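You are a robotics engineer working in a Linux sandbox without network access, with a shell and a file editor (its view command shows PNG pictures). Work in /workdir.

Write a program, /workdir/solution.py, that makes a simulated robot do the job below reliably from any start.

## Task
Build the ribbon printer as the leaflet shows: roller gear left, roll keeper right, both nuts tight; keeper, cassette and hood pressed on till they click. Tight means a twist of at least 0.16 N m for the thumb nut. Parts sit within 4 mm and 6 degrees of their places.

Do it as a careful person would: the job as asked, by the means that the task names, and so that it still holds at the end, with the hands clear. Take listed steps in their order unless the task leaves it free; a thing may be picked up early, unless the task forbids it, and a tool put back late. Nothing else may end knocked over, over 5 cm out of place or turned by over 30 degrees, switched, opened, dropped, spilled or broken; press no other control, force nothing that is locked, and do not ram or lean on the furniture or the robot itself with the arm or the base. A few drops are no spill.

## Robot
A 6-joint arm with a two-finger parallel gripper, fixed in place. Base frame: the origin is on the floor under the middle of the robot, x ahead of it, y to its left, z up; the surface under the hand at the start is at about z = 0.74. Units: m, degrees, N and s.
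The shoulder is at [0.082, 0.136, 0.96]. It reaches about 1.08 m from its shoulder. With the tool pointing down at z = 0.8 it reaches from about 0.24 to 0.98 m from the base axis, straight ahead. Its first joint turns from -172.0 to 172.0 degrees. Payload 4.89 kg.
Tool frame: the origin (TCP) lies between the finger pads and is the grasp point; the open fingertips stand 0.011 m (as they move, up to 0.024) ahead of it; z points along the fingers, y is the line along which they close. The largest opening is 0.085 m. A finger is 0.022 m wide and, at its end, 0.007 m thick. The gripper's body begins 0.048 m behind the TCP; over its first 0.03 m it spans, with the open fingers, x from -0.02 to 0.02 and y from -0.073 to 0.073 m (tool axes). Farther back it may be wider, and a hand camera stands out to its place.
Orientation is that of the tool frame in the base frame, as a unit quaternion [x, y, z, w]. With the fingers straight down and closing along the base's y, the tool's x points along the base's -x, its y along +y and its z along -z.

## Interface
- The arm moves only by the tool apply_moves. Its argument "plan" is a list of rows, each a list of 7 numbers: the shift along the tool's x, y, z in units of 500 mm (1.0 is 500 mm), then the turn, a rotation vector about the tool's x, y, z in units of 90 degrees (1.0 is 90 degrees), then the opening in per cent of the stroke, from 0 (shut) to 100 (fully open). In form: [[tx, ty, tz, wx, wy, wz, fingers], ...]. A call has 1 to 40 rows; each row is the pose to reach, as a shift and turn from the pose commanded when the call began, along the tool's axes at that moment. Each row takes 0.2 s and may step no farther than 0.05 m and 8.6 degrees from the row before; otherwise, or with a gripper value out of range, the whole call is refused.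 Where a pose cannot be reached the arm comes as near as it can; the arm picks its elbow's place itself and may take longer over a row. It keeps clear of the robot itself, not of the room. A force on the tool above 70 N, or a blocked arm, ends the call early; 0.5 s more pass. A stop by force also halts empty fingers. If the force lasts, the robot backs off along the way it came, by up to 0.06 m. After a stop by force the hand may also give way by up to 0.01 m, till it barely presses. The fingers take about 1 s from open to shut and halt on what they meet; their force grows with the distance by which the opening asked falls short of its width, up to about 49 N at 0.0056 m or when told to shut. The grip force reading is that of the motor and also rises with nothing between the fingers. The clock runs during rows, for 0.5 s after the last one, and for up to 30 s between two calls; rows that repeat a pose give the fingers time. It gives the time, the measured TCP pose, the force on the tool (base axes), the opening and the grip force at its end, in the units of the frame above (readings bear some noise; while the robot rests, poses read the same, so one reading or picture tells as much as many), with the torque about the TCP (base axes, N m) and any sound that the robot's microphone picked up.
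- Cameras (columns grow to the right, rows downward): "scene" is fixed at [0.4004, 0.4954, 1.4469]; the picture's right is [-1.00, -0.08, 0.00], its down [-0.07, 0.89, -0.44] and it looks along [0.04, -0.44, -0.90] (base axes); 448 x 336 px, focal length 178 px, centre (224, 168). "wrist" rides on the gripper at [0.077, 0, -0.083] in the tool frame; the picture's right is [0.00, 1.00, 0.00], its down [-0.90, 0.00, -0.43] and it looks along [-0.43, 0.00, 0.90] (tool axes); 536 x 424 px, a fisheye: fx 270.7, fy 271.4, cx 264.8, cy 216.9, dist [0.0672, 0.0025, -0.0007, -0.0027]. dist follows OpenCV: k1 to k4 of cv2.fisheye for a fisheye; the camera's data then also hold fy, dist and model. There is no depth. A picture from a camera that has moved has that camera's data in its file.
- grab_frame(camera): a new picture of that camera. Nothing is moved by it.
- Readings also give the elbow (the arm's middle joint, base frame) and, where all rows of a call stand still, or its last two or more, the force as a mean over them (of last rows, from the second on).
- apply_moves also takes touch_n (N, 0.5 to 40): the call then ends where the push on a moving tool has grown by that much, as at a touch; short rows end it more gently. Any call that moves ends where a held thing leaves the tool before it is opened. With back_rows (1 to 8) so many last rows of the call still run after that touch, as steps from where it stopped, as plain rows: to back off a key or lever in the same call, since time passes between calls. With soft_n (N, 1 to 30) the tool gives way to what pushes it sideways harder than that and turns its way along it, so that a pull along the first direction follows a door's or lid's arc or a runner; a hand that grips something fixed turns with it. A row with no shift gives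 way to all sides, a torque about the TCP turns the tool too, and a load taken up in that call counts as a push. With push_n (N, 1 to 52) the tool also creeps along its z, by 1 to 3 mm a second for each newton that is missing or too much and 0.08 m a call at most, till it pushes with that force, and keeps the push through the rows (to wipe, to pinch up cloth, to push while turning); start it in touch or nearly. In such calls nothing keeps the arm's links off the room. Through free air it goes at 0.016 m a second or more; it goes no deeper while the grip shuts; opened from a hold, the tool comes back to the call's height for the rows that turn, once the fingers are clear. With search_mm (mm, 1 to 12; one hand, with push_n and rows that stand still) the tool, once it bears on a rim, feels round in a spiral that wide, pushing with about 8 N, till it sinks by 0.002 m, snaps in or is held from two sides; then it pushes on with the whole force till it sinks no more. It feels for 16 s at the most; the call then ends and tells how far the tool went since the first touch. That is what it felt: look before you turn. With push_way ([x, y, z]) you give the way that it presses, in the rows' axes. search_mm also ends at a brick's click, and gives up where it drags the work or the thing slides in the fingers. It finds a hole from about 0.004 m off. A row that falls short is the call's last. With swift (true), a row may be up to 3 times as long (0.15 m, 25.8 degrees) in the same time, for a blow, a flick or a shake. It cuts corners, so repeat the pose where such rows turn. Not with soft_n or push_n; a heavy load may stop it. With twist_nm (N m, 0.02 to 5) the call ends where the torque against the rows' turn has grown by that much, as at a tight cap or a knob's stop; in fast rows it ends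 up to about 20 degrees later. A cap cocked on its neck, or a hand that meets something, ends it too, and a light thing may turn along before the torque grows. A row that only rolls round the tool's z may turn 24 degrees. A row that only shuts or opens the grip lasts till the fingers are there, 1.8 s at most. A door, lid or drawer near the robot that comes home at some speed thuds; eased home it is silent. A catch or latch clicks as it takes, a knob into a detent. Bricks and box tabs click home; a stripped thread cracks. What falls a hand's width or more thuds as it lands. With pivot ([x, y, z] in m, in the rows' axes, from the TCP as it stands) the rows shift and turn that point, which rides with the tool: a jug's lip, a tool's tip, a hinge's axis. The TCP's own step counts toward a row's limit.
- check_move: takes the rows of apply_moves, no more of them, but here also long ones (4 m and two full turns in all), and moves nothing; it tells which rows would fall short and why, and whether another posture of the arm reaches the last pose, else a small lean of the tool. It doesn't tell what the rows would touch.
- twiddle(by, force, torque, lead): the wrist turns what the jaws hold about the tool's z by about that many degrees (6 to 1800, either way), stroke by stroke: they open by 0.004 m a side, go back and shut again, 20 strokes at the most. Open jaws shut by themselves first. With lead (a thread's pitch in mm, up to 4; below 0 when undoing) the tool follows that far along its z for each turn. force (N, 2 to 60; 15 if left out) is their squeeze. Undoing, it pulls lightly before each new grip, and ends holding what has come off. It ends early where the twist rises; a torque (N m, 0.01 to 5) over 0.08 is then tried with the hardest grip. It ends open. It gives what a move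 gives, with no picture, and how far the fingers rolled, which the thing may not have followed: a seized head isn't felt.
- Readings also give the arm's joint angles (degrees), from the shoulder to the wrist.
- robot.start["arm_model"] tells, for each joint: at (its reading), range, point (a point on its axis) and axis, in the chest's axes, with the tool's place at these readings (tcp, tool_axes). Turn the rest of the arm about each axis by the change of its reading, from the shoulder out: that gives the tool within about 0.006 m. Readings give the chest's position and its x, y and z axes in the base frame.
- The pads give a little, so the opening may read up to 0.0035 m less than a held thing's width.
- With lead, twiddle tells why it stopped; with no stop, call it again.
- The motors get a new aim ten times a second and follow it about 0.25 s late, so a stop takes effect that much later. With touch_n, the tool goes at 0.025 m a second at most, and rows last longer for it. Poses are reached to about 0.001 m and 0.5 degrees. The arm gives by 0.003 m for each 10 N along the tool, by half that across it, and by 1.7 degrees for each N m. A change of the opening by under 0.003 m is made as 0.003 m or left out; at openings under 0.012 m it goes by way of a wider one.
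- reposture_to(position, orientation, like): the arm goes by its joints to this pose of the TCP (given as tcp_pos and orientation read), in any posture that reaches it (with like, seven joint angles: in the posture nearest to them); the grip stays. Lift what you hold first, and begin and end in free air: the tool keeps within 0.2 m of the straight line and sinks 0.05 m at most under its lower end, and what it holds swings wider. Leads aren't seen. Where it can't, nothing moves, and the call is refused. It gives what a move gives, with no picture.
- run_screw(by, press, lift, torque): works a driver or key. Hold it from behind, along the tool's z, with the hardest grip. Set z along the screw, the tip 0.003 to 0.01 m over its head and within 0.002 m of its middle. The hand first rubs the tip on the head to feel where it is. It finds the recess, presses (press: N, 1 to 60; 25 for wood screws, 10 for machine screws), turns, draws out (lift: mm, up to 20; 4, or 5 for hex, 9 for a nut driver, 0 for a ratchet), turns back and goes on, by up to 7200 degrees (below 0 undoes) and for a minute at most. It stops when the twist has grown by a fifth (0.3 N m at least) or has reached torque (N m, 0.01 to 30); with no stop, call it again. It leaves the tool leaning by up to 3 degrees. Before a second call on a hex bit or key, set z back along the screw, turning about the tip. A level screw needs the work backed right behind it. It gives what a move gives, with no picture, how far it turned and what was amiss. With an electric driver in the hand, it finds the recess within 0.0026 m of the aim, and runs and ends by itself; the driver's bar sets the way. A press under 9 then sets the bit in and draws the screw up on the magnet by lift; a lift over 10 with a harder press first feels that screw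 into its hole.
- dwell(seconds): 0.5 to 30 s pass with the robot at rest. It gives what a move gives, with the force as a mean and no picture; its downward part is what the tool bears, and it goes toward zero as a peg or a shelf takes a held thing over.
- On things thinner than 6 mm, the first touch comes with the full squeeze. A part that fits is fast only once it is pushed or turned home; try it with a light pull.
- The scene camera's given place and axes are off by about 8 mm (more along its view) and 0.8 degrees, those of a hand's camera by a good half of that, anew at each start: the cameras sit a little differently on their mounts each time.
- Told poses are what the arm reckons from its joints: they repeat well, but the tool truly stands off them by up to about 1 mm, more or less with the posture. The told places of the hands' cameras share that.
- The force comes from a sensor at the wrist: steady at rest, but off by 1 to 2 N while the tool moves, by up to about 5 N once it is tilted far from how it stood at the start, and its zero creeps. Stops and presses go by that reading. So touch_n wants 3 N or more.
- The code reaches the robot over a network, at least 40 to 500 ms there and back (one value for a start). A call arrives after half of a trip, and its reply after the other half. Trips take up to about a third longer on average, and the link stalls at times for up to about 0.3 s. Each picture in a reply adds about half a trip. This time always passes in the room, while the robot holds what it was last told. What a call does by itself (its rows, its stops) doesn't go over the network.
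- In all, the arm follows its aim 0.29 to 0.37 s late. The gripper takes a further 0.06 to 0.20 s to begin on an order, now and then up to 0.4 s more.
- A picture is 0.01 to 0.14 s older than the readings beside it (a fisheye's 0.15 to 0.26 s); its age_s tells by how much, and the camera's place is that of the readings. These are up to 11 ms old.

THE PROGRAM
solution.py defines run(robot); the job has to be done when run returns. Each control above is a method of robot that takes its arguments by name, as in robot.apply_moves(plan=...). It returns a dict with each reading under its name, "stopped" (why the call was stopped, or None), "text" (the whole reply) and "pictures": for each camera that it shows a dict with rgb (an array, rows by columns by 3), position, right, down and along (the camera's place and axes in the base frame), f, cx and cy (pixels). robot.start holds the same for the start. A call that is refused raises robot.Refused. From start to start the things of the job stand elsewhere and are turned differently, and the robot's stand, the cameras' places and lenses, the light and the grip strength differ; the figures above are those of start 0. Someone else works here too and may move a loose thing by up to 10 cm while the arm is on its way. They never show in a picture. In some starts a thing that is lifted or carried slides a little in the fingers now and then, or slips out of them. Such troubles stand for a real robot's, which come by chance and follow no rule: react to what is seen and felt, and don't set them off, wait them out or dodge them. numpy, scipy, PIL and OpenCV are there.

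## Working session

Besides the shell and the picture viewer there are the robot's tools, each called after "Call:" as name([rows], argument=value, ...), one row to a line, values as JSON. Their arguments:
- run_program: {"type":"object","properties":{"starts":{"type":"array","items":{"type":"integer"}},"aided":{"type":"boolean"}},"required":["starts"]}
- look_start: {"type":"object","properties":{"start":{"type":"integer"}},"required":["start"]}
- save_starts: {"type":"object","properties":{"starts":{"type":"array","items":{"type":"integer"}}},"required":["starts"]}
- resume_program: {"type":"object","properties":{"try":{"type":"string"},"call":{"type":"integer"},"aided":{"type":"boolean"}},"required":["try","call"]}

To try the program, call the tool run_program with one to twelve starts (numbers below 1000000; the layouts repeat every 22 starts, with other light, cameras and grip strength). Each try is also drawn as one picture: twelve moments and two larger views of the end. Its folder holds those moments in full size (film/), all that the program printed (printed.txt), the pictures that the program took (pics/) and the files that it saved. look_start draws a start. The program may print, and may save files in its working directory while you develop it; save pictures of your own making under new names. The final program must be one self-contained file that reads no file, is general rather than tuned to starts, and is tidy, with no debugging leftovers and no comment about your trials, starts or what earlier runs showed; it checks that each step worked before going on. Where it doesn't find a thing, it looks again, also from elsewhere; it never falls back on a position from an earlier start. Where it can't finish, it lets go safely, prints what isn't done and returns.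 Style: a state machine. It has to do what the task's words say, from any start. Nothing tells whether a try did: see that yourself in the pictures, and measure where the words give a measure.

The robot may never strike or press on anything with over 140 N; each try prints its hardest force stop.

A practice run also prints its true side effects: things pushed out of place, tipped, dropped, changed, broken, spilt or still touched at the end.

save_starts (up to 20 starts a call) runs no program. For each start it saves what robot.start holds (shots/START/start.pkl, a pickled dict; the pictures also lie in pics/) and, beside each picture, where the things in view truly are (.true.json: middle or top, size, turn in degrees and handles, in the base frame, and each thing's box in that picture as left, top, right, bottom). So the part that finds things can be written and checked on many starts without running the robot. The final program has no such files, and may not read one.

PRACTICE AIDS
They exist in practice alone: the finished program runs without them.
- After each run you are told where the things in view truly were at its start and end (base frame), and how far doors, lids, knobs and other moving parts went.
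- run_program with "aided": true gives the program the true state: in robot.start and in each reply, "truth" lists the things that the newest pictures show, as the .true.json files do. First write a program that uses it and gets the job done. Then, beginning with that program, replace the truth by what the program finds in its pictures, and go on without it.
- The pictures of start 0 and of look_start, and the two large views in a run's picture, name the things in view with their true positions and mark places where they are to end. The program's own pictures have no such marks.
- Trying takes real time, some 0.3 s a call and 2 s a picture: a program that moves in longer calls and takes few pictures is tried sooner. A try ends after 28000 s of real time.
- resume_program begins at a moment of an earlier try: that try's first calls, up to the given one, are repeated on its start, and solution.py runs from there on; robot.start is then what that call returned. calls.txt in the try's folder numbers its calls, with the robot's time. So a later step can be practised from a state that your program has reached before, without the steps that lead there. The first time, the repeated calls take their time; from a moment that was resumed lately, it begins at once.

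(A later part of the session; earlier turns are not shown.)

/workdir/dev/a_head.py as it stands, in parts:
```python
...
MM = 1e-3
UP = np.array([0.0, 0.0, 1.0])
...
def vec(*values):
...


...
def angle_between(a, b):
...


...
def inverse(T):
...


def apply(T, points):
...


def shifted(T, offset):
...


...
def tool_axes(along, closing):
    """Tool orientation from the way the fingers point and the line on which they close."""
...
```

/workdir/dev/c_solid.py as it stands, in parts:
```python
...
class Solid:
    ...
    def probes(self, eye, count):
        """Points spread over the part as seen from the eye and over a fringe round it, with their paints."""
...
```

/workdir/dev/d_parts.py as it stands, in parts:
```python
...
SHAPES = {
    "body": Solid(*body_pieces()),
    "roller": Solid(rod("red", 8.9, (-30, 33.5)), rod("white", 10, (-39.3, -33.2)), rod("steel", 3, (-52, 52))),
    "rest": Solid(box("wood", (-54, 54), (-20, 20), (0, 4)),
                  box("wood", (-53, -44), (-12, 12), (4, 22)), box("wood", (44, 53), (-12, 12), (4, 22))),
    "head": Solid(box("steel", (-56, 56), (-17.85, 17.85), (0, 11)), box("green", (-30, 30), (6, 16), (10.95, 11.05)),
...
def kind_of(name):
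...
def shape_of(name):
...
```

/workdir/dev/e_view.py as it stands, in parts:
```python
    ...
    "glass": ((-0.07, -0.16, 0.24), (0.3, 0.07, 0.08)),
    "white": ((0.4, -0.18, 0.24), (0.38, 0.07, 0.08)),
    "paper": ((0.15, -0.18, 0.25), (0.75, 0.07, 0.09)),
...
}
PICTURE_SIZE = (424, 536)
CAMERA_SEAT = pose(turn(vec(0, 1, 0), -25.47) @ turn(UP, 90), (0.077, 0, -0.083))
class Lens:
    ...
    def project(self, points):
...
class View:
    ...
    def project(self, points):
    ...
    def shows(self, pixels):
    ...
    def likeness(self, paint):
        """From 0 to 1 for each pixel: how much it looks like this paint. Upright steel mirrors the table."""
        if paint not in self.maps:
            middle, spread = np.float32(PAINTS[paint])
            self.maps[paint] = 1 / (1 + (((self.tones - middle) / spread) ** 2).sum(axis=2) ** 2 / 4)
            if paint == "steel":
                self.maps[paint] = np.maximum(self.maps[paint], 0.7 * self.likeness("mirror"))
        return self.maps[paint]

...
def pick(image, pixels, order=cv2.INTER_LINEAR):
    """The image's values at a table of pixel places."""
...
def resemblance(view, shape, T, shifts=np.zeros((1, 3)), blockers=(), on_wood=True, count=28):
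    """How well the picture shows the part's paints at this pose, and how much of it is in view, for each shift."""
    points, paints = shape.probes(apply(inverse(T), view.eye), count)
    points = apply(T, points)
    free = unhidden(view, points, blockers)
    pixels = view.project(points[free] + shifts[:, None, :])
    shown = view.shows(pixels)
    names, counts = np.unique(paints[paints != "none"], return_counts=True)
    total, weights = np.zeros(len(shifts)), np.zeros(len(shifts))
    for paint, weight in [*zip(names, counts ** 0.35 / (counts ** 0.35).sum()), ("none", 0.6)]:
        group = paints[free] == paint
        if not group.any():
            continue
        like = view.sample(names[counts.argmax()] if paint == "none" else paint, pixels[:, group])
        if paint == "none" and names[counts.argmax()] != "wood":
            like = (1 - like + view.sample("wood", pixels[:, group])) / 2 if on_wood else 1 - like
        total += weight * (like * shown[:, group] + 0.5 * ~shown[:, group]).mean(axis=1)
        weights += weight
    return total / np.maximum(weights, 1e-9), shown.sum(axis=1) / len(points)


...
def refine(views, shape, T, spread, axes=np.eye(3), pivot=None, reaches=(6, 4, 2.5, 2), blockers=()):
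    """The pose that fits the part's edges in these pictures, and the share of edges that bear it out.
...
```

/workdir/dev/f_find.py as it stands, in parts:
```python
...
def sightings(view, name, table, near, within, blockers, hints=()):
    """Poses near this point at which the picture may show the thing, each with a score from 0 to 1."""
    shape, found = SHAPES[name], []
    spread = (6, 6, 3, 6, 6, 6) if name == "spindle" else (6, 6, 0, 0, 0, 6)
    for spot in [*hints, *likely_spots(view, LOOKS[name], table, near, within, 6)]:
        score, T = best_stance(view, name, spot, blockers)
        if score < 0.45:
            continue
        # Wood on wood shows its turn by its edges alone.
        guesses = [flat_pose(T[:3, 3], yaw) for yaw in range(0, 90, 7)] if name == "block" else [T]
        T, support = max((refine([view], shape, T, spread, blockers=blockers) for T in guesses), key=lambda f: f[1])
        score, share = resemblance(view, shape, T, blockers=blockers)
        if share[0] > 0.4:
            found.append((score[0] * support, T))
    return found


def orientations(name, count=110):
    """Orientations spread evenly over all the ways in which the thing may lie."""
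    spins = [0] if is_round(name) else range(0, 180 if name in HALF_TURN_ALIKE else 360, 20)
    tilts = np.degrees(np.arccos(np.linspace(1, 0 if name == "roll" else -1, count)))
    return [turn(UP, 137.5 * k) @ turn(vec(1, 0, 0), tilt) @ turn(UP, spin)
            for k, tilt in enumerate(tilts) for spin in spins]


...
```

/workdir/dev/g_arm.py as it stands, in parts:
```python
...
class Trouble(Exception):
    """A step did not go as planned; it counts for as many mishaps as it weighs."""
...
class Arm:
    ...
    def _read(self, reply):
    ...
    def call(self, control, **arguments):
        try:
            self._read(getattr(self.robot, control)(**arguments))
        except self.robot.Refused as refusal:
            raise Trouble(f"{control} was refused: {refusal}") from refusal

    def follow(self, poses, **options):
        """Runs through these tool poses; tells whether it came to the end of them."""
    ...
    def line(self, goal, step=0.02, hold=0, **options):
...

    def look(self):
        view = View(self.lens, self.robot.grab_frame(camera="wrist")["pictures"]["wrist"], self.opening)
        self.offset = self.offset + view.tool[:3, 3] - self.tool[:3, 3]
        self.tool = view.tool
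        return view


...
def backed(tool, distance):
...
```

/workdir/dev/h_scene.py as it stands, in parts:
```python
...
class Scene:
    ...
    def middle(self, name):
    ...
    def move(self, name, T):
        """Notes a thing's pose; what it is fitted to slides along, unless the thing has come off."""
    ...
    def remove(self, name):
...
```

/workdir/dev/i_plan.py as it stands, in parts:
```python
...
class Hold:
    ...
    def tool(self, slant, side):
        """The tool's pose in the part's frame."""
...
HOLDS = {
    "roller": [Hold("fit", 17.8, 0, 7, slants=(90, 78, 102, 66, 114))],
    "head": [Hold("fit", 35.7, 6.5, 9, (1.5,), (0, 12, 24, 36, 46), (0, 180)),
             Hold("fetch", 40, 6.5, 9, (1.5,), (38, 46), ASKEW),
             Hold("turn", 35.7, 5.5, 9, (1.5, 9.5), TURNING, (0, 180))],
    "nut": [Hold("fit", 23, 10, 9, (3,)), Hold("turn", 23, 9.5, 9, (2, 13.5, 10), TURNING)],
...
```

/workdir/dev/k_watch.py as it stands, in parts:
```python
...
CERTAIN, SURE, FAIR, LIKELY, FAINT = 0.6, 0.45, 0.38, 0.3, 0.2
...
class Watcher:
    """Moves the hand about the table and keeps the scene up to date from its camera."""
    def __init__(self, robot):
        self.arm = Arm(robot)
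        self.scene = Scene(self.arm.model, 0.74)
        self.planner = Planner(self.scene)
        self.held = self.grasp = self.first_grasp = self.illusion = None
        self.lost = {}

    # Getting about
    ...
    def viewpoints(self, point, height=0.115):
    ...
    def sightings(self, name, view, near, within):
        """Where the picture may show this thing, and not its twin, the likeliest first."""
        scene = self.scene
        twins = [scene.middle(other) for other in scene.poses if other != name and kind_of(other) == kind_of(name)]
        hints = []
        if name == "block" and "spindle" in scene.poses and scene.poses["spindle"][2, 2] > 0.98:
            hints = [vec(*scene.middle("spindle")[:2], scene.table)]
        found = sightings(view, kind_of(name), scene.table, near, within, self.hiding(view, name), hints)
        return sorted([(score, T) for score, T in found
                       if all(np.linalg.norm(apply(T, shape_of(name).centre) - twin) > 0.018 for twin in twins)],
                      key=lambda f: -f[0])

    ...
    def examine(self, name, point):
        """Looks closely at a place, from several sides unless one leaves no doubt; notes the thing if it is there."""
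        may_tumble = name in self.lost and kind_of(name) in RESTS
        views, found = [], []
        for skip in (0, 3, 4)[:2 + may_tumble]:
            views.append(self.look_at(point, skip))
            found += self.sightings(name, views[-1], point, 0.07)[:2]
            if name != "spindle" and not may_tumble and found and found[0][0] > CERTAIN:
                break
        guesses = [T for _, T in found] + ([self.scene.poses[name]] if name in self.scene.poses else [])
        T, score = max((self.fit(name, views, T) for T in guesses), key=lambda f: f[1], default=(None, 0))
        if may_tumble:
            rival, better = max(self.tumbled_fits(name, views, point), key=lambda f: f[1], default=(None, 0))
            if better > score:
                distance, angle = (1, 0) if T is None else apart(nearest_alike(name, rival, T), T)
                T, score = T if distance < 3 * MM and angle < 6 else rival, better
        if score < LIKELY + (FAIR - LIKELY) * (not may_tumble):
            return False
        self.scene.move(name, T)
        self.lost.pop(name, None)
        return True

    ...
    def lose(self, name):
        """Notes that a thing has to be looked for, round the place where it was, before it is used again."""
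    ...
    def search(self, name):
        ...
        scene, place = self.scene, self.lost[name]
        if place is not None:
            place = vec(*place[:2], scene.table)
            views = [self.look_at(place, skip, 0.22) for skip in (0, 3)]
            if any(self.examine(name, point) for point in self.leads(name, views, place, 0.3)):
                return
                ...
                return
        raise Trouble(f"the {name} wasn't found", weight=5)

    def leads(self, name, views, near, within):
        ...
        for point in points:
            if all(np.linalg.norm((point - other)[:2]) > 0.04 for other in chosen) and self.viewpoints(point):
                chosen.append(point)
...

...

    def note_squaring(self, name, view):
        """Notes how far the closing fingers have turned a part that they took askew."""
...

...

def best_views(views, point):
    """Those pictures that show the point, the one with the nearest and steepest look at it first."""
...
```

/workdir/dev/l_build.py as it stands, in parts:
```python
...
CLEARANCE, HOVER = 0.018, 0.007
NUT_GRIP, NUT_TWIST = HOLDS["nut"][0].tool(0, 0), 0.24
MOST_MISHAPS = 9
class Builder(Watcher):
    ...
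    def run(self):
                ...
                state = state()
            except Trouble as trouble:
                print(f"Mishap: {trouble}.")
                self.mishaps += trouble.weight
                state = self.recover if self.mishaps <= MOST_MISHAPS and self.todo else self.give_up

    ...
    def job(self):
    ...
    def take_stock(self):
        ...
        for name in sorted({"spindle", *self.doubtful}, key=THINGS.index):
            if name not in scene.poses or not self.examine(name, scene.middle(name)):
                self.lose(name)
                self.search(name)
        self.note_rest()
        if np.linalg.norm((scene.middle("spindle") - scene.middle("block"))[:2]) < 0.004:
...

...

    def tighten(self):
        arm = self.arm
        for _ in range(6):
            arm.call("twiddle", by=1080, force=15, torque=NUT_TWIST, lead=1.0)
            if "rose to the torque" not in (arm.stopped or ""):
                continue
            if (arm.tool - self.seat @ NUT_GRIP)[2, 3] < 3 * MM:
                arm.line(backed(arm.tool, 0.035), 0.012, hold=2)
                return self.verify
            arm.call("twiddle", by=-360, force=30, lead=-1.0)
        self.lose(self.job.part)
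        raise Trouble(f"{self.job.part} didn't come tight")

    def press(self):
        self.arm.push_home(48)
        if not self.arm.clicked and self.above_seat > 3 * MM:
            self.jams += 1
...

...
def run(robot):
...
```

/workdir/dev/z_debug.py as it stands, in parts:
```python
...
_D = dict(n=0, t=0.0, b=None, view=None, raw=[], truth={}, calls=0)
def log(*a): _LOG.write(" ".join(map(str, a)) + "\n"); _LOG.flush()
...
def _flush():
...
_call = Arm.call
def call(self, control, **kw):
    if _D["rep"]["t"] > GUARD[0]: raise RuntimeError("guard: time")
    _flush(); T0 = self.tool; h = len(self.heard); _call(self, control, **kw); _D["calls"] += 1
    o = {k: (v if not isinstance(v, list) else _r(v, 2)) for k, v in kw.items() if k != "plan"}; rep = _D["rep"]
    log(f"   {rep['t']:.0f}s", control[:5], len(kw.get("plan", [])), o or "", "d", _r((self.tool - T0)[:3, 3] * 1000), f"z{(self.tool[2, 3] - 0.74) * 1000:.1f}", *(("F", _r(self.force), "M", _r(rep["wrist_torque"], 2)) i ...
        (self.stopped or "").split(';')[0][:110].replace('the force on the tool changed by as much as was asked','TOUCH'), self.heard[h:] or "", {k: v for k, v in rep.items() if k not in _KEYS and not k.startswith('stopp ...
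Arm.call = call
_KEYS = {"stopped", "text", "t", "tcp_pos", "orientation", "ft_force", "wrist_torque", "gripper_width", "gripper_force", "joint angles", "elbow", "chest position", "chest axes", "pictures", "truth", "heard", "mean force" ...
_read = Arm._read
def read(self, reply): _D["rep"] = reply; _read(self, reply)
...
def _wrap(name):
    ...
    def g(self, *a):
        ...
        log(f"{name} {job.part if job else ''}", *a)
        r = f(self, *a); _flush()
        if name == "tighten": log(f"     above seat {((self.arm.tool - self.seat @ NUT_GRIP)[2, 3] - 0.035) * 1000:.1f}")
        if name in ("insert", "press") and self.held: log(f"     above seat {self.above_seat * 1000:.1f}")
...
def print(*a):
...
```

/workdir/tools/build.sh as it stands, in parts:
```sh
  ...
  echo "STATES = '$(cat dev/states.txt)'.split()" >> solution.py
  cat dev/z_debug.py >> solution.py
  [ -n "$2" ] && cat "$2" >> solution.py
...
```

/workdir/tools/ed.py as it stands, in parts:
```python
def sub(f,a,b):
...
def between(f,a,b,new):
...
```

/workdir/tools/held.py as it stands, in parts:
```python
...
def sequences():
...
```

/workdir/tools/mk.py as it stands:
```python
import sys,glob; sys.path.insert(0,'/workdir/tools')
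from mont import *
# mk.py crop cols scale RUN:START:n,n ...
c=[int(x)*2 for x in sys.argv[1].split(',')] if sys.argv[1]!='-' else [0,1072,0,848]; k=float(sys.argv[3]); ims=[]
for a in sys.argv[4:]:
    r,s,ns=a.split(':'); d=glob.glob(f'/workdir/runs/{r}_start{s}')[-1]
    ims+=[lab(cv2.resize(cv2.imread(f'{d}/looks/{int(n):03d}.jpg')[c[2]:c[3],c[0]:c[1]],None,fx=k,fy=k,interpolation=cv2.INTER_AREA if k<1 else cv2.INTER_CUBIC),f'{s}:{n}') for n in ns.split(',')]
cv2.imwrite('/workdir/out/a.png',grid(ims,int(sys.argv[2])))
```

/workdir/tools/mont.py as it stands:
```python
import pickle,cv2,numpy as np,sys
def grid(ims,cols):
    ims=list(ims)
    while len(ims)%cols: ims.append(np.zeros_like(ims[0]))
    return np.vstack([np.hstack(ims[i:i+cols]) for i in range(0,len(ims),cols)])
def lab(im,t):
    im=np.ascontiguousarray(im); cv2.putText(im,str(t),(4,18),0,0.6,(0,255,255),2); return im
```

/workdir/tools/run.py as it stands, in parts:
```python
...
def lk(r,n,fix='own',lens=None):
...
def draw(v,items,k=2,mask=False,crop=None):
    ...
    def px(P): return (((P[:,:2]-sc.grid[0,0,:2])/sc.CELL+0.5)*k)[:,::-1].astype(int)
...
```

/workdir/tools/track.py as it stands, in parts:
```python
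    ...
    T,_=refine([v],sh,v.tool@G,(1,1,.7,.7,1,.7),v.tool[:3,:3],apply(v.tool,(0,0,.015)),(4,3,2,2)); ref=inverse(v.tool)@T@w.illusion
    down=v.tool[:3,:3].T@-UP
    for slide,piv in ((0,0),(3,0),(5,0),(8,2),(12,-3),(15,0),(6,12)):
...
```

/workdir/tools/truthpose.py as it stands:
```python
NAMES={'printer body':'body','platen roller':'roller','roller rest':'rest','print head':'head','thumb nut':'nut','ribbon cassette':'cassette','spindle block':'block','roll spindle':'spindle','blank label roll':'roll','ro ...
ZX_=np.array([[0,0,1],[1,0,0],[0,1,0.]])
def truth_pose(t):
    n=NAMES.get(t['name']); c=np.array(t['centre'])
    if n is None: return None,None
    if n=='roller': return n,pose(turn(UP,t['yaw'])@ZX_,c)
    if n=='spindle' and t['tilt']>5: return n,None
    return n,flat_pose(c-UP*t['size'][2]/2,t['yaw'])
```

```bash
cd /workdir && cat > /tmp/v1.py <<'EOF'
def fit_held(self, view, guess, wide=False):
    shape = shape_of(self.held)
    spread = (3, 1, 4, 1.5, 8, 1.5) if wide else (0.7, 1, 1.5, 0.7, 1, 0.7)
    T, support = refine([view], shape, view.tool @ guess, spread, tool_axes(-UP, view.tool[:3, 1]),
                        apply(view.tool, (0, 0, 0.015)), (14, 9, 5, 3) if wide else (4, 3, 2, 2))
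    return inverse(view.tool) @ T, support * (0.4 + resemblance(view, shape, T, on_wood=False)[0][0]) / 1.2
def note_grasp(self, name, view):
    self.held = name
    self.grasp = self.first_grasp = inverse(view.tool) @ self.scene.poses[name]
    self.illusion = inverse(self.fit_held(view, self.grasp)[0]) @ self.grasp
    self.down = view.tool[:3, :3].T @ -UP
def gauge_grasp(self, view):
    down = view.tool[:3, :3].T @ -UP
    ways = [down] + ([self.down] if angle_between(down, self.down) > 20 else [])
    slid = [shifted(self.first_grasp, way * slide * MM) for way in ways for slide in (3, 6, 9, 12, 15)]
    turned = [self.fit_held(view, g, True)[0] @ self.illusion for g in [self.first_grasp] + slid[1::2]]
    near = self.fit_held(view, self.first_grasp)
    far = max((self.fit_held(view, g) for g in slid), key=lambda f: f[1])
    odd = max((self.fit_held(view, g) for g in turned), key=lambda f: f[1])
    if odd[1] > far[1] + 0.04 : far = odd
    if far[1] > near[1] + 0.05 + 0.04 * (far is odd):
        near = far; self.first_grasp = far[0] @ self.illusion
    self.grasp = near[0] @ self.illusion
    return near[1] > 0.3
Watcher.fit_held=fit_held; Watcher.note_grasp=note_grasp; Watcher.gauge_grasp=gauge_grasp
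EOF
sed -i 's/^    T,_=refine(\[v\],sh,v.tool@G.*/    ref=w.fit_held(v,G)[0]@w.illusion/' tools/track.py
(python tools/track.py hood,nut,keeper,head 1 /tmp/v1.py > /tmp/a.txt &  python tools/track.py spindle,roller,cassette,roll,reel 1 /tmp/v1.py > /tmp/b.txt; wait); cat /tmp/a.txt /tmp/b.txt | grep -v "bad 0"
```

```text
('hood', 3, 0) 19 median 0.0mm 0.0deg bad 1 161:95(2,0)
('hood', 5, 0) 19 median 0.0mm 0.0deg bad 1 161:95(2,0)
('hood', 8, 2) 19 median 0.1mm 0.1deg bad 2 117:82(6,1) 161:95(2,1)
('hood', 8, -3) 19 median 0.1mm 0.1deg bad 1 117:82(6,1)
('hood', 10, 0) 19 median 0.0mm 0.0deg bad 1 161:95(2,0)
('hood', 6, 12) 19 median 0.1mm 0.2deg bad 5 113:72(4,2) 117:82(6,1) 122:68(3,3) 123:71(9,12!) 161:95(2,1)
('nut', 6, 5) 46 median 0.3mm 2.9deg bad 20 115:35(1,3) 115:42(1,3) 117:39(0,3) 118:43(1,3) 123:40(0,3) 124:30(1,3)
('head', 0, 0) 23 median 0.0mm 0.0deg bad 1 118:27(1,10)
('head', 3, 0) 23 median 0.1mm 0.1deg bad 1 118:27(2,10)
('head', 5, 0) 23 median 0.2mm 0.1deg bad 1 118:27(2,10)
('head', 8, 2) 23 median 0.2mm 0.1deg bad 3 118:27(2,10) 129:28(2,3) 136:60(3,2)
('head', 8, -3) 23 median 0.2mm 0.3deg bad 1 118:27(2,10)
('head', 10, 0) 23 median 0.2mm 0.1deg bad 2 118:27(2,10) 174:27(2,3)
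('head', 6, 12) 23 median 0.0mm 0.2deg bad 5 110:32(2,1) 118:27(5,12!) 129:28(2,2) 136:60(2,2) 156:32(2,1)
s per gauge 0.3732180412713583
('spindle', 12, -3) 25 median 0.7mm 0.9deg bad 1 136:28(2,2)
('spindle', 6, 12) 25 median 0.3mm 0.3deg bad 3 118:14(2,9) 123:16(2,11) 126:17(2,10)
('roller', 6, 12) 24 median 0.2mm 0.1deg bad 1 165:21(3,2)
('cassette', 0, 0) 25 median 0.0mm 0.0deg bad 1 125:48(4,5)
('cassette', 3, 0) 25 median 0.2mm 0.1deg bad 1 125:48(4,5)
('cassette', 5, 0) 25 median 0.4mm 0.6deg bad 2 125:48(4,5) 130:44(1,3)
('cassette', 8, 2) 25 median 0.8mm 1.4deg bad 2 123:46(2,1) 125:48(5,9)
('cassette', 12, -3) 25 median 0.5mm 0.8deg bad 2 125:48(5,5) 174:45(2,5)
('cassette', 15, 0) 25 median 0.0mm 0.0deg bad 1 125:48(4,6)
('cassette', 6, 5) 25 median 0.7mm 2.5deg bad 8 122:45(1,3) 123:46(2,3) 125:48(6,13) 125:53(2,3) 129:48(2,2) 130:44(0,3)
('roll', 5, 0) 21 median 0.5mm 0.5deg bad 1 129:54(2,1)
('roll', 8, 2) 21 median 0.0mm 0.1deg bad 1 129:54(2,1)
('roll', 12, -3) 21 median 1.1mm 2.7deg bad 1 175:62(1,3)
('roll', 6, 5) 21 median 0.1mm 0.2deg bad 2 129:54(2,1) 173:70(1,4)
('reel', 6, 12) 19 median 0.2mm 0.3deg bad 2 122:62(3,10) 165:71(3,6)
s per gauge 0.5002635565019191
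```

```bash
cd /workdir && cat > /tmp/t.py <<'EOF'
exec(open('/workdir/tools/held.py').read()); exec(open('/tmp/v1.py').read())
class W(Watcher):
    def __init__(s): s.scene=type('S',(),dict(poses={},remove=lambda a,b:0))()
ims=[]
for s in sequences():
    R=s['rows']; name=s['name']; sh=shape_of(name)
    if (s['run'],R[0]['n']) not in (('017_start118',25),('017_start125',46),('020_start160',78),('020_start160',102)): continue
    v0,_=lk(s['run'],R[0]['n']); G=R[1]['grasp']; w=W(); w.scene.poses={name:v0.tool@G}; w.note_grasp(name,v0)
    for r in R[1:]:
        v,_=lk(s['run'],r['n'],lens=v0.lens); ok=w.gauge_grasp(v)
        print(s['run'],name,r['n'],ok,np.round((apply(w.grasp,sh.centre)-r['true'])*1000,1),'tilt',round(angle_between((v.tool@w.grasp)[:3,2],UP),1),r['tilt'],round(w.fit_held(v,w.first_grasp)[1],2))
        if r is R[2]: ims.append(draw(v,[(sh,v.tool@w.grasp,(0,255,255))],2,crop=(80,480,50,360)))
cv2.imwrite('/workdir/out/a.png',cv2.resize(grid(ims,2),None,fx=0.75,fy=0.75,interpolation=cv2.INTER_AREA))
EOF
python /tmp/t.py
```

```text
017_start118 head 26 True [ 3.6 -0.4 -0.9] tilt 0.1 0 0.78
017_start118 head 27 True [ 2.4 -1.5 -0.3] tilt 0.2 1 0.75
017_start125 cassette 47 True [ 0.5  2.5 -0.6] tilt 1.7 0 0.96
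017_start125 cassette 48 True [-0.5  2.3 -0.1] tilt 1.0 2 0.77
020_start160 hood 79 True [ 0.2 -1.1 -0.5] tilt 0.3 0 0.87
020_start160 hood 80 True [-0.6 -0.3  0.6] tilt 0.1 0 0.73
020_start160 hood 81 True [-1.3  0.3  0.6] tilt 2.3 2 0.65
020_start160 hood 82 True [-0.  -0.2  0.7] tilt 1.7 2 0.65
020_start160 hood 83 True [-0.6 -0.1 -0.1] tilt 2.4 2 0.65
020_start160 hood 84 True [-1.   0.4  0.5] tilt 1.8 2 0.64
020_start160 hood 103 True [-1.8 -0.1 -0. ] tilt 4.9 0 0.49
020_start160 hood 104 True [-2.1 -0.2 -1.1] tilt 3.9 2 0.49
020_start160 hood 105 True [-2.4 -0.2 -0.2] tilt 3.2 1 0.51
020_start160 hood 106 True [-2.9  0.2  0.1] tilt 1.5 4 0.49
020_start160 hood 107 True [-2.8 -0.4 -0.5] tilt 0.2 3 0.56
020_start160 hood 108 True [-2.8 -0.2 -0.4] tilt 9.5 7 0.57
020_start160 hood 109 True [-3.4 -0.3 -0.8] tilt 0.8 2 0.61
020_start160 hood 110 True [-2.3  0.1 -0.6] tilt 0.5 3 0.55
```

View /workdir/out/a.png

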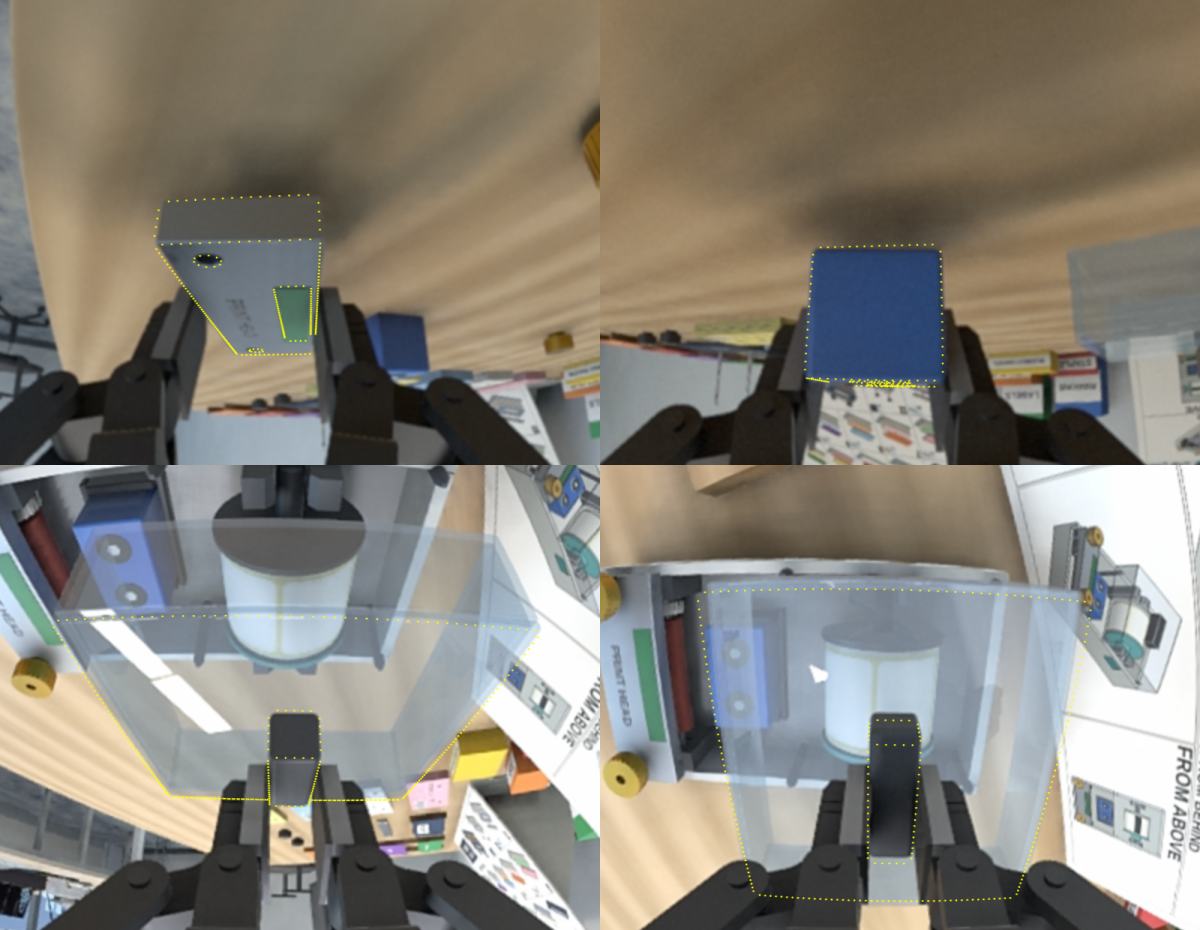

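```bash
cd /workdir && cat > /tmp/t.py <<'EOF'
exec(open('/workdir/tools/held.py').read())
sh=SHAPES['hood']; A=[];B=[];H=[]
for s in sequences():
    R=s['rows']
    if s['name']!='hood' or len(R)<3 or s['run']=='020_start160': continue
    for L,r in ((A,R[1]),(B,R[-1])):
        v,_=lk(s['run'],r['n']); T=v.tool@r['grasp']; P,p=sh.probes(apply(inverse(T),v.eye),40); px=v.project(apply(T,P)); ok=v.shows(px)
        L.append(pick(v.tones,px[None,ok&(p=='glass')])[0]); H.append(pick(v.tones,px[None,ok&(p=='dark')])[0])
for L in (A,B,H):
    X=np.vstack(L); print(np.percentile(X,[5,25,50,75,95],axis=0).T); print(np.array([np.median(x,axis=0) for x in L if len(x)]).T)
EOF
python /tmp/t.py
```

```text
[[-0.173 -0.087 -0.024  0.038  0.119]
 [-0.24  -0.209 -0.181 -0.163 -0.132]
 [ 0.183  0.224  0.249  0.278  0.319]]
[[ 0.018  0.048 -0.025 -0.005  0.039  0.057  0.007 -0.087 -0.056  0.045 -0.068 -0.06   0.005 -0.071 -0.045 -0.078 -0.063 -0.056 -0.023  0.017 -0.109 -0.011]
 [-0.171 -0.172 -0.188 -0.176 -0.169 -0.173 -0.143 -0.196 -0.174 -0.153 -0.19  -0.186 -0.193 -0.191 -0.19  -0.192 -0.169 -0.172 -0.182 -0.18  -0.192 -0.163]
 [ 0.23   0.221  0.254  0.248  0.238  0.238  0.196  0.274  0.216  0.215  0.26   0.262  0.259  0.262  0.249  0.269  0.219  0.234  0.257  0.245  0.278  0.22 ]]
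[[-0.334 -0.163 -0.016  0.111  0.339]
 [-0.312 -0.273 -0.253 -0.228 -0.142]
 [ 0.21   0.298  0.331  0.353  0.457]]
[[ 0.058 -0.01  -0.036 -0.003  0.044 -0.051 -0.136 -0.077 -0.023  0.011  0.002  0.013  0.063  0.011 -0.064 -0.004 -0.109  0.047 -0.014 -0.001  0.096 -0.093]
 [-0.239 -0.258 -0.264 -0.259 -0.26  -0.251 -0.239 -0.263 -0.229 -0.258 -0.263 -0.246 -0.265 -0.241 -0.252 -0.246 -0.233 -0.246 -0.251 -0.263 -0.25  -0.254]
 [ 0.312  0.327  0.351  0.351  0.355  0.326  0.303  0.353  0.31   0.334  0.338  0.333  0.345  0.317  0.329  0.339  0.291  0.328  0.332  0.346  0.334  0.324]]
[[-1.798 -1.423 -1.16  -0.876 -0.152]
 [-0.301 -0.262 -0.233 -0.197 -0.154]
 [ 0.229  0.298  0.337  0.366  0.404]]
[[-1.241 -1.012 -1.28  -1.204 -1.213 -1.212 -0.863 -0.724 -1.105 -1.133 -1.156 -1.128 -0.356 -0.839 -1.191 -1.153 -1.5   -1.163 -1.005 -0.731 -1.371 -1.138 -1.288 -1.207 -1.219 -1.098 -1.297 -1.167
  -1.262 -1.137 -1.113 -1.208 -1.215 -1.254 -1.238 -1.015 -1.234 -1.198 -1.128 -1.092 -1.525 -1.248 -1.159 -1.093]
 [-0.208 -0.2   -0.217 -0.199 -0.242 -0.273 -0.235 -0.255 -0.211 -0.258 -0.229 -0.216 -0.152 -0.21  -0.263 -0.284 -0.154 -0.254 -0.184 -0.254 -0.237 -0.212 -0.254 -0.236 -0.261 -0.267 -0.263 -0.211
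  -0.224 -0.26  -0.26  -0.218 -0.206 -0.209 -0.227 -0.203 -0.225 -0.198 -0.25  -0.244 -0.246 -0.209 -0.228 -0.222]
 [ 0.316  0.291  0.311  0.299  0.345  0.362  0.356  0.38   0.323  0.346  0.343  0.313  0.208  0.293  0.37   0.386  0.225  0.358  0.286  0.353  0.344  0.32   0.373  0.312  0.379  0.354  0.38   0.304
   0.329  0.328  0.382  0.329  0.297  0.297  0.339  0.31   0.338  0.306  0.371  0.35   0.36   0.313  0.347  0.311]]
```

```bash
cd /workdir && sed -n 1,42p runs/020_start158/log.txt | cut -c1-120 | grep -v apply; python tools/mk.py - 3 0.5 020:158:1,2,6
```

```text
survey spindle
   look 1
   look 2
     NOTE sweep 2
     cpu 30
calibrate spindle
   look 3
   look 4
   look 5
     fit body 0.75 [0.01 0.02 0.00][0.0 0.0 0.0]
     fit roller 0.68 [6.37 -0.00 1.79][-0.0 -0.5 -0.0]
     fit head 0.66 [-0.40 -0.91 0.00][0.0 0.0 -0.6]
     fit nut 1 0.50 [1.17 1.28 0.00][0.0 0.0 -0.0]
     fit nut 2 0.65 [2.93 0.81 0.00][0.0 0.0 0.0]
     fit spindle 0.85 [-2.72 5.29 -0.04][0.0 0.0 0.2]
     fit roll 0.89 [-4.07 2.56 0.00][0.0 0.0 -0.0]
     fit keeper 0.89 [-4.18 3.58 0.00][0.0 0.0 1.2]
     fit hood 0.78 [1.96 4.83 0.00][0.0 0.0 -0.0]
     fit block 0.67 [-0.80 5.00 0.00][0.0 0.0 -0.6]
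     cpu 5
feel_table spindle
   look 6
     table 0.7392 seat [75.4 1.2 -87.6]
take_stock spindle
   look 7
   look 8
     NOTE ex 8 False flat 0.15 free 0.00
     NOTE search cassette 8
     NOTE !! 8 there is no place to look from
recover spindle
take_stock spindle
```

View /workdir/out/a.png

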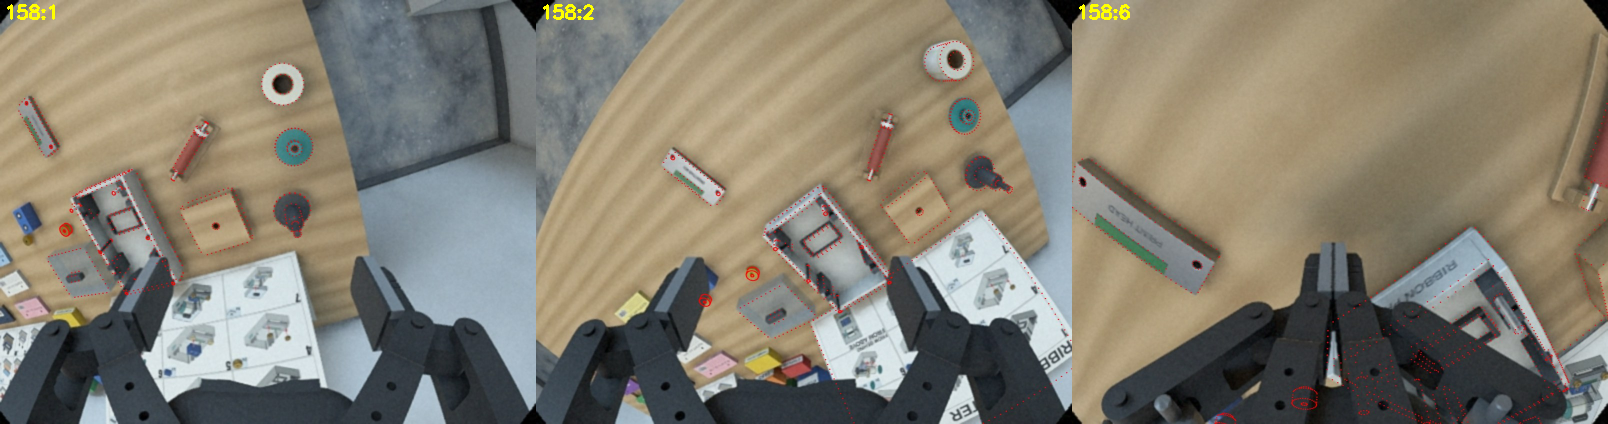

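```bash
cd /workdir && cat > /tmp/t.py <<'EOF'
exec(open('/workdir/tools/run.py').read())
ims=[]
for n in (1,2):
    v,d=lk('020_start158',n)
    F=sightings(v,'cassette',0.74,v.eye,0.55,[])
    for s,T in F: print(n,round(s,2),T[:3,3],v.project(T[:3,3]),resemblance(v,SHAPES['cassette'],T))
    ims.append(draw(v,[(SHAPES['cassette'],T) for s,T in F],3,mask=True,crop=(0,268,180,424)))
cv2.imwrite('/workdir/out/a.png',grid(ims,2))
EOF
python /tmp/t.py
```

```text
1 0.45 [0.754 0.514 0.74 ] [ 31.86  214.478] (array([0.612]), array([0.874]))
1 0.55 [0.578 0.963 0.74 ] [193.149 349.917] (array([0.547]), array([0.445]))
2 0.07 [0.241 0.671 0.74 ] [437.863 168.105] (array([0.445]), array([1.]))
```

View /workdir/out/a.png

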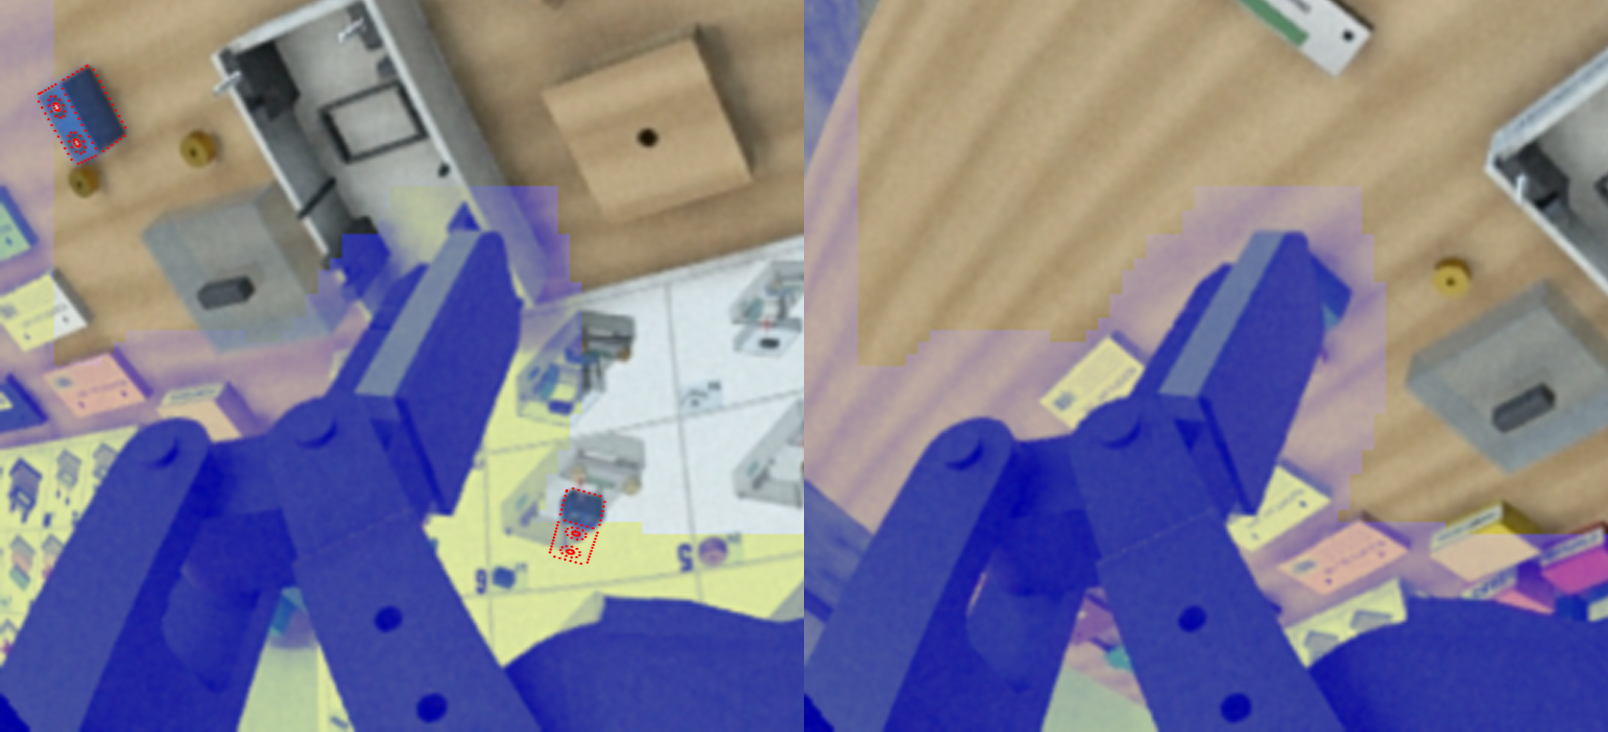

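```bash
cd /workdir && cat > /tmp/e.py <<'EOF'
exec(open('/workdir/tools/ed.py').read())
E,F,K,L,G='dev/e_view.py','dev/f_find.py','dev/k_watch.py','dev/l_build.py','dev/g_arm.py'
sub(E,'''    "white": ((0.4,''','''    "tinted": ((-0.02, -0.255, 0.335), (0.3, 0.06, 0.07)),
    "white": ((0.4,''')
sub(E,'''PICTURE_SIZE = ''','''# Upright steel mirrors the table, and glass takes on the colour of the printer under it.
GUISES = {"steel": ("mirror", 0.7), "glass": ("tinted", 1.0)}
PICTURE_SIZE = ''')
sub(E,'''            if paint == "steel":
                self.maps[paint] = np.maximum(self.maps[paint], 0.7 * self.likeness("mirror"))
''','''            if paint in GUISES:
                guise, weight = GUISES[paint]
                self.maps[paint] = np.maximum(self.maps[paint], weight * self.likeness(guise))
''')
sub(E,''' Upright steel mirrors the table."""''','"""')
sub(E,'''        if not group.any():
            continue''','''        if not group.any() or not len(names):
            continue''')
sub(F,'found.append((score[0] * support, T))','found.append((score[0] * support * min(1, 0.3 + share[0]), T))')
sub(F,'0 if name == "roll" else -1','0 if name in ("roll", "hood") else -1')
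sub(K,'''        self.held = self.grasp = self.first_grasp = self.illusion = None
        self.lost = {}
''','''        self.held = self.grasp = self.first_grasp = self.first_down = self.illusion = None
        self.lost, self.barren = {}, collections.defaultdict(list)
''')
sub(K,'''        """Where the picture may show this thing, and not its twin, the likeliest first."""
        scene = self.scene
        twins = [scene.middle(other) for other in scene.poses if other != name and kind_of(other) == kind_of(name)]
''','''        """Where the picture may show this thing, and not its twin or a known likeness, the likeliest first."""
        scene = self.scene
        twins = [scene.middle(other) for other in scene.poses if other != name and kind_of(other) == kind_of(name)]
        twins += self.barren[name]
''')
sub(K,'''        views, found = [], []
        for skip in (0, 3, 4)[:2 + may_tumble]:''','''        views, found = [], []
        if not self.viewpoints(point):
            self.barren[name].append(point)
            return False
        for skip in (0, 3, 4)[:2 + may_tumble]:''')
sub(K,'''        if score < LIKELY + (FAIR - LIKELY) * (not may_tumble):
            return False
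        self.scene.move(name, T)
        self.lost.pop(name, None)
''','''        if score < (LIKELY if may_tumble else FAIR):
            self.barren[name] += [point] * (score < FAINT)
            return False
        self.scene.move(name, T)
        self.lost.pop(name, None)
        self.barren.pop(name, None)
''')
sub(K,'''        if place is not None:
            place = vec(*place[:2], scene.table)
''','''        place = None if place is None else vec(*place[:2], scene.table)
        if place is not None and self.viewpoints(place, 0.22):
''')
sub(K,'''        raise Trouble(f"the {name} wasn't found", weight=5)''','''        self.barren.pop(name, None)
        raise Trouble(f"the {name} wasn't found", weight=5)''')
sub(K,'''            if all(np.linalg.norm((point - other)[:2]) > 0.04 for other in chosen) and self.viewpoints(point):''','''            if all(np.linalg.norm((point - other)[:2]) > 0.04 for other in chosen + self.barren[name]):''')
between(K,'    def fit_held(','    def note_squaring(','''    def fit_held(self, view, guess, wide=False):
        """How the held part seems to sit in the fingers, near this guess, and a score from 0 to about 1."""
        shape, level = shape_of(self.held), tool_axes(-UP, view.tool[:3, 1])
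        spread, reaches = ((3, 1, 4, 1.5, 8, 1.5), (14, 9, 5, 3)) if wide else ((0.7, 1, 1.5, 0.7, 1, 0.7), (4, 3, 2, 2))
        T, support = refine([view], shape, view.tool @ guess, spread, level, apply(view.tool, (0, 0, 0.015)), reaches)
        return inverse(view.tool) @ T, support * (0.4 + resemblance(view, shape, T, on_wood=False)[0][0]) / 1.2

    def note_grasp(self, name, view):
        """Takes a thing out of the scene and into the hand, and learns how far its picture misleads there."""
        self.held, self.first_down = name, self.arm.downward
        self.grasp = self.first_grasp = inverse(view.tool) @ self.scene.poses[name]
        self.illusion = inverse(self.fit_held(view, self.grasp)[0]) @ self.grasp
        self.scene.remove(name)

''')
between(K,'    def gauge_grasp(','def best_views(','''    def gauge_grasp(self, view):
        """Measures how the held part sits in the fingers, where it may have slid or swung; tells whether it shows."""
        ways = [self.arm.downward] + [self.first_down] * (angle_between(self.arm.downward, self.first_down) > 20)
        slid = [shifted(self.first_grasp, slide * MM * vec(*way)) for way in ways for slide in (3, 6, 9, 12, 15)]
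        swung = [self.fit_held(view, guess, wide=True)[0] @ self.illusion for guess in [self.first_grasp] + slid[1::2]]
        guesses = [(self.first_grasp, 0)] + [(guess, 0.05) for guess in slid] + [(guess, 0.09) for guess in swung]
        fits = [(*self.fit_held(view, guess), doubt) for guess, doubt in guesses]
        seeming, score, doubt = max(fits, key=lambda f: f[1] - f[2])
        self.grasp = seeming @ self.illusion
        if doubt:
            self.first_grasp = self.grasp
        return score > LIKELY


''')
sub(L,'''scene.middle(name)):
                self.lose(name)
''','''scene.middle(name)):
                scene.remove(name)
                self.lose(name)
''')
sub(G,'''        try:
            self._read(getattr(self.robot, control)(**arguments))
        except self.robot.Refused as refusal:
            raise Trouble(f"{control} was refused: {refusal}") from refusal
''','''        try:
            reply = getattr(self.robot, control)(**arguments)
        except self.robot.Refused as refusal:
            raise Trouble(f"{control} was refused: {refusal}") from refusal
        self._read(reply)
        return reply
''')
sub(G,'''    def look(self):''','''    def screw(self, degrees, **options):
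        """Turns a nut between the fingers along its thread; gives how far they rolled."""
        return self.call("twiddle", by=degrees, lead=math.copysign(1, degrees), **options).get("fingers rolled", 0)

    def look(self):''')
between(L,'    def tighten(self):','    def press(self):','''    def tighten(self):
        """Runs the nut down till its twist rises; one that binds early is eased back and run down once more."""
        arm, turned, eased = self.arm, 0, False
        for _ in range(8):
            turned += arm.screw(1080, force=15, torque=NUT_TWIST)
            if "rose to the torque" not in (arm.stopped or ""):
                continue
            if turned > NUT_TRAVEL or eased:
                arm.line(backed(arm.tool, 0.035), 0.012, hold=2)
                return self.verify
            arm.screw(-360, force=30)
            eased = True
        self.lose(self.job.part)
        raise Trouble(f"{self.job.part} didn't come tight", weight=3)

''')
sub(L,'NUT_GRIP, NUT_TWIST = HOLDS["nut"][0].tool(0, 0), 0.24','NUT_GRIP, NUT_TWIST, NUT_TRAVEL = HOLDS["nut"][0].tool(0, 0), 0.24, 1440')
sub(L,'''            except Trouble as trouble:
                print(f"Mishap: {trouble}.")
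                self.mishaps += trouble.weight
''','''            except (Trouble, ArithmeticError, LookupError, ValueError) as trouble:
                print(f"Mishap: {trouble}.")
                self.mishaps += getattr(trouble, "weight", 2)
''')
Z='dev/z_debug.py'
sub(Z,'_call(self, control, **kw); _D["calls"] += 1','out = _call(self, control, **kw); _D["calls"] += 1')
sub(Z,'''not k.startswith('stopped')} or "")
''','''not k.startswith('stopped')} or "")
    return out
''')
sub(Z,'''        r = f(self, *a); _flush()
''','''        try: r = f(self, *a); _flush()
        except (ArithmeticError, LookupError, ValueError): log("     NOTE BUG", traceback.format_exc().replace("\\n", "|")[-500:]); print("BUG"); raise
''')
EOF
python /tmp/e.py && tools/build.sh None && cat dev/states.txt && sed -i 's/^    def __init__(s): s.scene=type/    arm=type("A",(),dict(downward=None))()\n    def __init__(s): s.scene=type/; s/w.note_grasp(name,v0)$/w.arm.downward=(v0.tool[:3,:3].T@-UP).tolist(); w.note_grasp(name,v0)/; s/^    down=v.tool\[:3,:3\].T@-UP/    down=v.tool[:3,:3].T@-UP; w.arm.downward=down.tolist()/' tools/track.py && python tools/track.py hood,reel 1
```

```text
survey calibrate feel_table take_stock plan reach take carry set_down put_aside align find_guide insert regrip_nut meet_nut tighten press press_on release verify tick_off recover give_up finish
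('hood', 0, 0) 19 median 0.0mm 0.0deg bad 0
('hood', 3, 0) 19 median 0.0mm 0.0deg bad 1 161:95(2,1)
('hood', 5, 0) 19 median 0.0mm 0.0deg bad 1 117:82(8,6)
('hood', 8, 2) 19 median 0.1mm 0.1deg bad 2 117:82(6,1) 161:95(2,1)
('hood', 8, -3) 19 median 0.1mm 0.1deg bad 1 117:82(6,1)
('hood', 10, 0) 19 median 0.0mm 0.0deg bad 1 117:82(8,6)
('hood', 6, 12) 19 median 0.0mm 0.1deg bad 3 117:82(6,1) 122:68(2,0) 123:71(9,9)
('reel', 0, 0) 19 median 0.0mm 0.0deg bad 0
('reel', 3, 0) 19 median 0.1mm 0.0deg bad 0
('reel', 5, 0) 19 median 0.2mm 0.1deg bad 0
('reel', 8, 2) 19 median 0.3mm 0.4deg bad 0
('reel', 12, -3) 19 median 0.2mm 0.5deg bad 0
('reel', 15, 0) 19 median 0.0mm 0.0deg bad 0
('reel', 6, 12) 19 median 0.2mm 0.3deg bad 2 122:62(3,10) 165:71(3,6)
s per gauge 0.5937884275178263
```

```bash
cd /workdir && sed -i 's/for slide in (3, 6, 9, 12, 15)\]/for slide in (-6, -3, 3, 6, 9, 12, 15)]/' dev/k_watch.py && sed -n '/^plan head/,/^plan nut 1/p' runs/020_start156/log.txt | cut -c1-190 | head -70; python tools/mk.py - 3 0.5 020:156:22,26,28
```

```text
plan head
     cost 13.8 lean 38/38 fetch up1.0 open 85 final False
reach head
   162s apply 23  d [314.0 213.9 -17.0] z65.7 w85.3/0   
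   look 22
     fit head 0.62 [-1.59 2.63 0.00][0.0 0.0 0.1]
take head
   164s apply 2  d [3.0 10.8 -12.6] z53.4 w85.3/0   
   167s apply 10 {'touch_n': 6} d [5.5 22.6 -27.4] z26.0 F [-0.1 0.8 -0.6] M [-0.09 -0.03 -0.07] w85.3/0   
   169s apply 1  d [1.2 -0.4 10.9] z36.9 F [-0.3 0.4 1.3] M [-0.11 -0.03 -0.10] w22.4/0 stopped in row 1: the held thing left the tool  
     NOTE !! 22 the fingers didn't close squarely on the head
recover head
   171s apply 1  d [-0.1 0.0 -0.1] z36.8 w32.3/0   
   173s apply 6  d [-5.3 -23.6 30.0] z66.8 w32.3/0   
plan head
     NOTE search head 22
   177s apply 16  d [-146.9 -98.6 153.5] z220.3 w70.4/0   
   look 23
   182s apply 16  d [0.4 0.7 -0.4] z219.7 w70.4/0   
   look 24
     fit head 0.20 [0.21 2.93 0.00][0.0 0.0 -9.7]
   193s apply 17  d [51.3 40.2 -99.8] z120.1 w70.4/0   
   look 25
   198s apply 16  d [-0.7 0.5 0.2] z120.2 w70.0/0   
   look 26
   206s apply 29  d [-0.1 -0.4 0.1] z120.5 w70.4/0   
   look 27
     NOTE ex 27 True up[0.00 0.00 1.00] z5 flat 0.66 free 0.65
     NOTE found 27
     cost 12.1 lean 38/38 fetch up1.0 open 85 final False
     cpu 40
reach head
   241s apply 19  d [93.4 53.5 -54.3] z66.2 w85.3/0   
   look 28
     fit head 0.02 [-6.35 0.71 0.00][0.0 0.0 -4.2]
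plan head
     cost 2.8 lean 12/12 fit up1.0 open 60 final True
reach head
   250s apply 34  d [-36.9 -59.2 8.7] z74.8 w60.1/0   
   look 29
     fit head 0.71 [1.64 -0.25 0.00][0.0 0.0 -0.2]
take head
   252s apply 2  d [-0.5 2.3 -15.0] z60.2 w60.1/0   
   255s apply 9 {'touch_n': 6} d [-0.9 7.3 -34.3] z25.9 F [0.3 0.2 0.2] M [-0.05 0.02 -0.01] w60.1/0   
   257s apply 1  d [0.5 0.7 0.7] z26.6 w36.0/42   
   look 30
     fit head 0.58 [-0.15 0.58 0.00][0.0 0.0 0.2]
   260s apply 4  d [-0.1 0.2 13.9] z40.0 w36.0/42   
   look 31
     grasp True [-0.02 0.01 0.03] [0.0 -0.0 -0.0]
carry head
   266s apply 22  d [-273.9 -181.5 71.2] z111.6 w36.0/42   
align head
   look 32
     grasp True [0.33 0.06 -0.74] [-0.2 0.8 0.0]
     fit body 0.74 [-0.18 -0.28 0.00][0.0 0.0 0.0]
   268s apply 5  d [-0.4 0.1 -10.6] z100.6 w36.0/43   
   look 33
     grasp True [0.01 -0.01 -0.02] [0.0 -0.0 0.0]
     fit body 0.74 [-0.01 0.12 0.00][0.0 0.0 -0.0]
insert head
   272s apply 12 {'touch_n': 5} d [1.0 -0.5 -28.8] z72.2 F [0.0 -0.3 0.4] M [0.00 0.05 0.01] w36.0/43 stopped in row 12: TOUCH  
     above seat 1.9
release head
   273s apply 1  d [-0.5 -0.6 0.0] z72.2 w44.0/0   
   275s apply 5  d [6.0 1.5 34.4] z106.6 w44.0/0   
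verify head
   look 34
     fit body 0.71 [0.06 0.12 0.00][0.0 0.0 0.0]
     fit head 0.34 [0.39 -0.43 0.45][0.0 0.2 -0.1]
```

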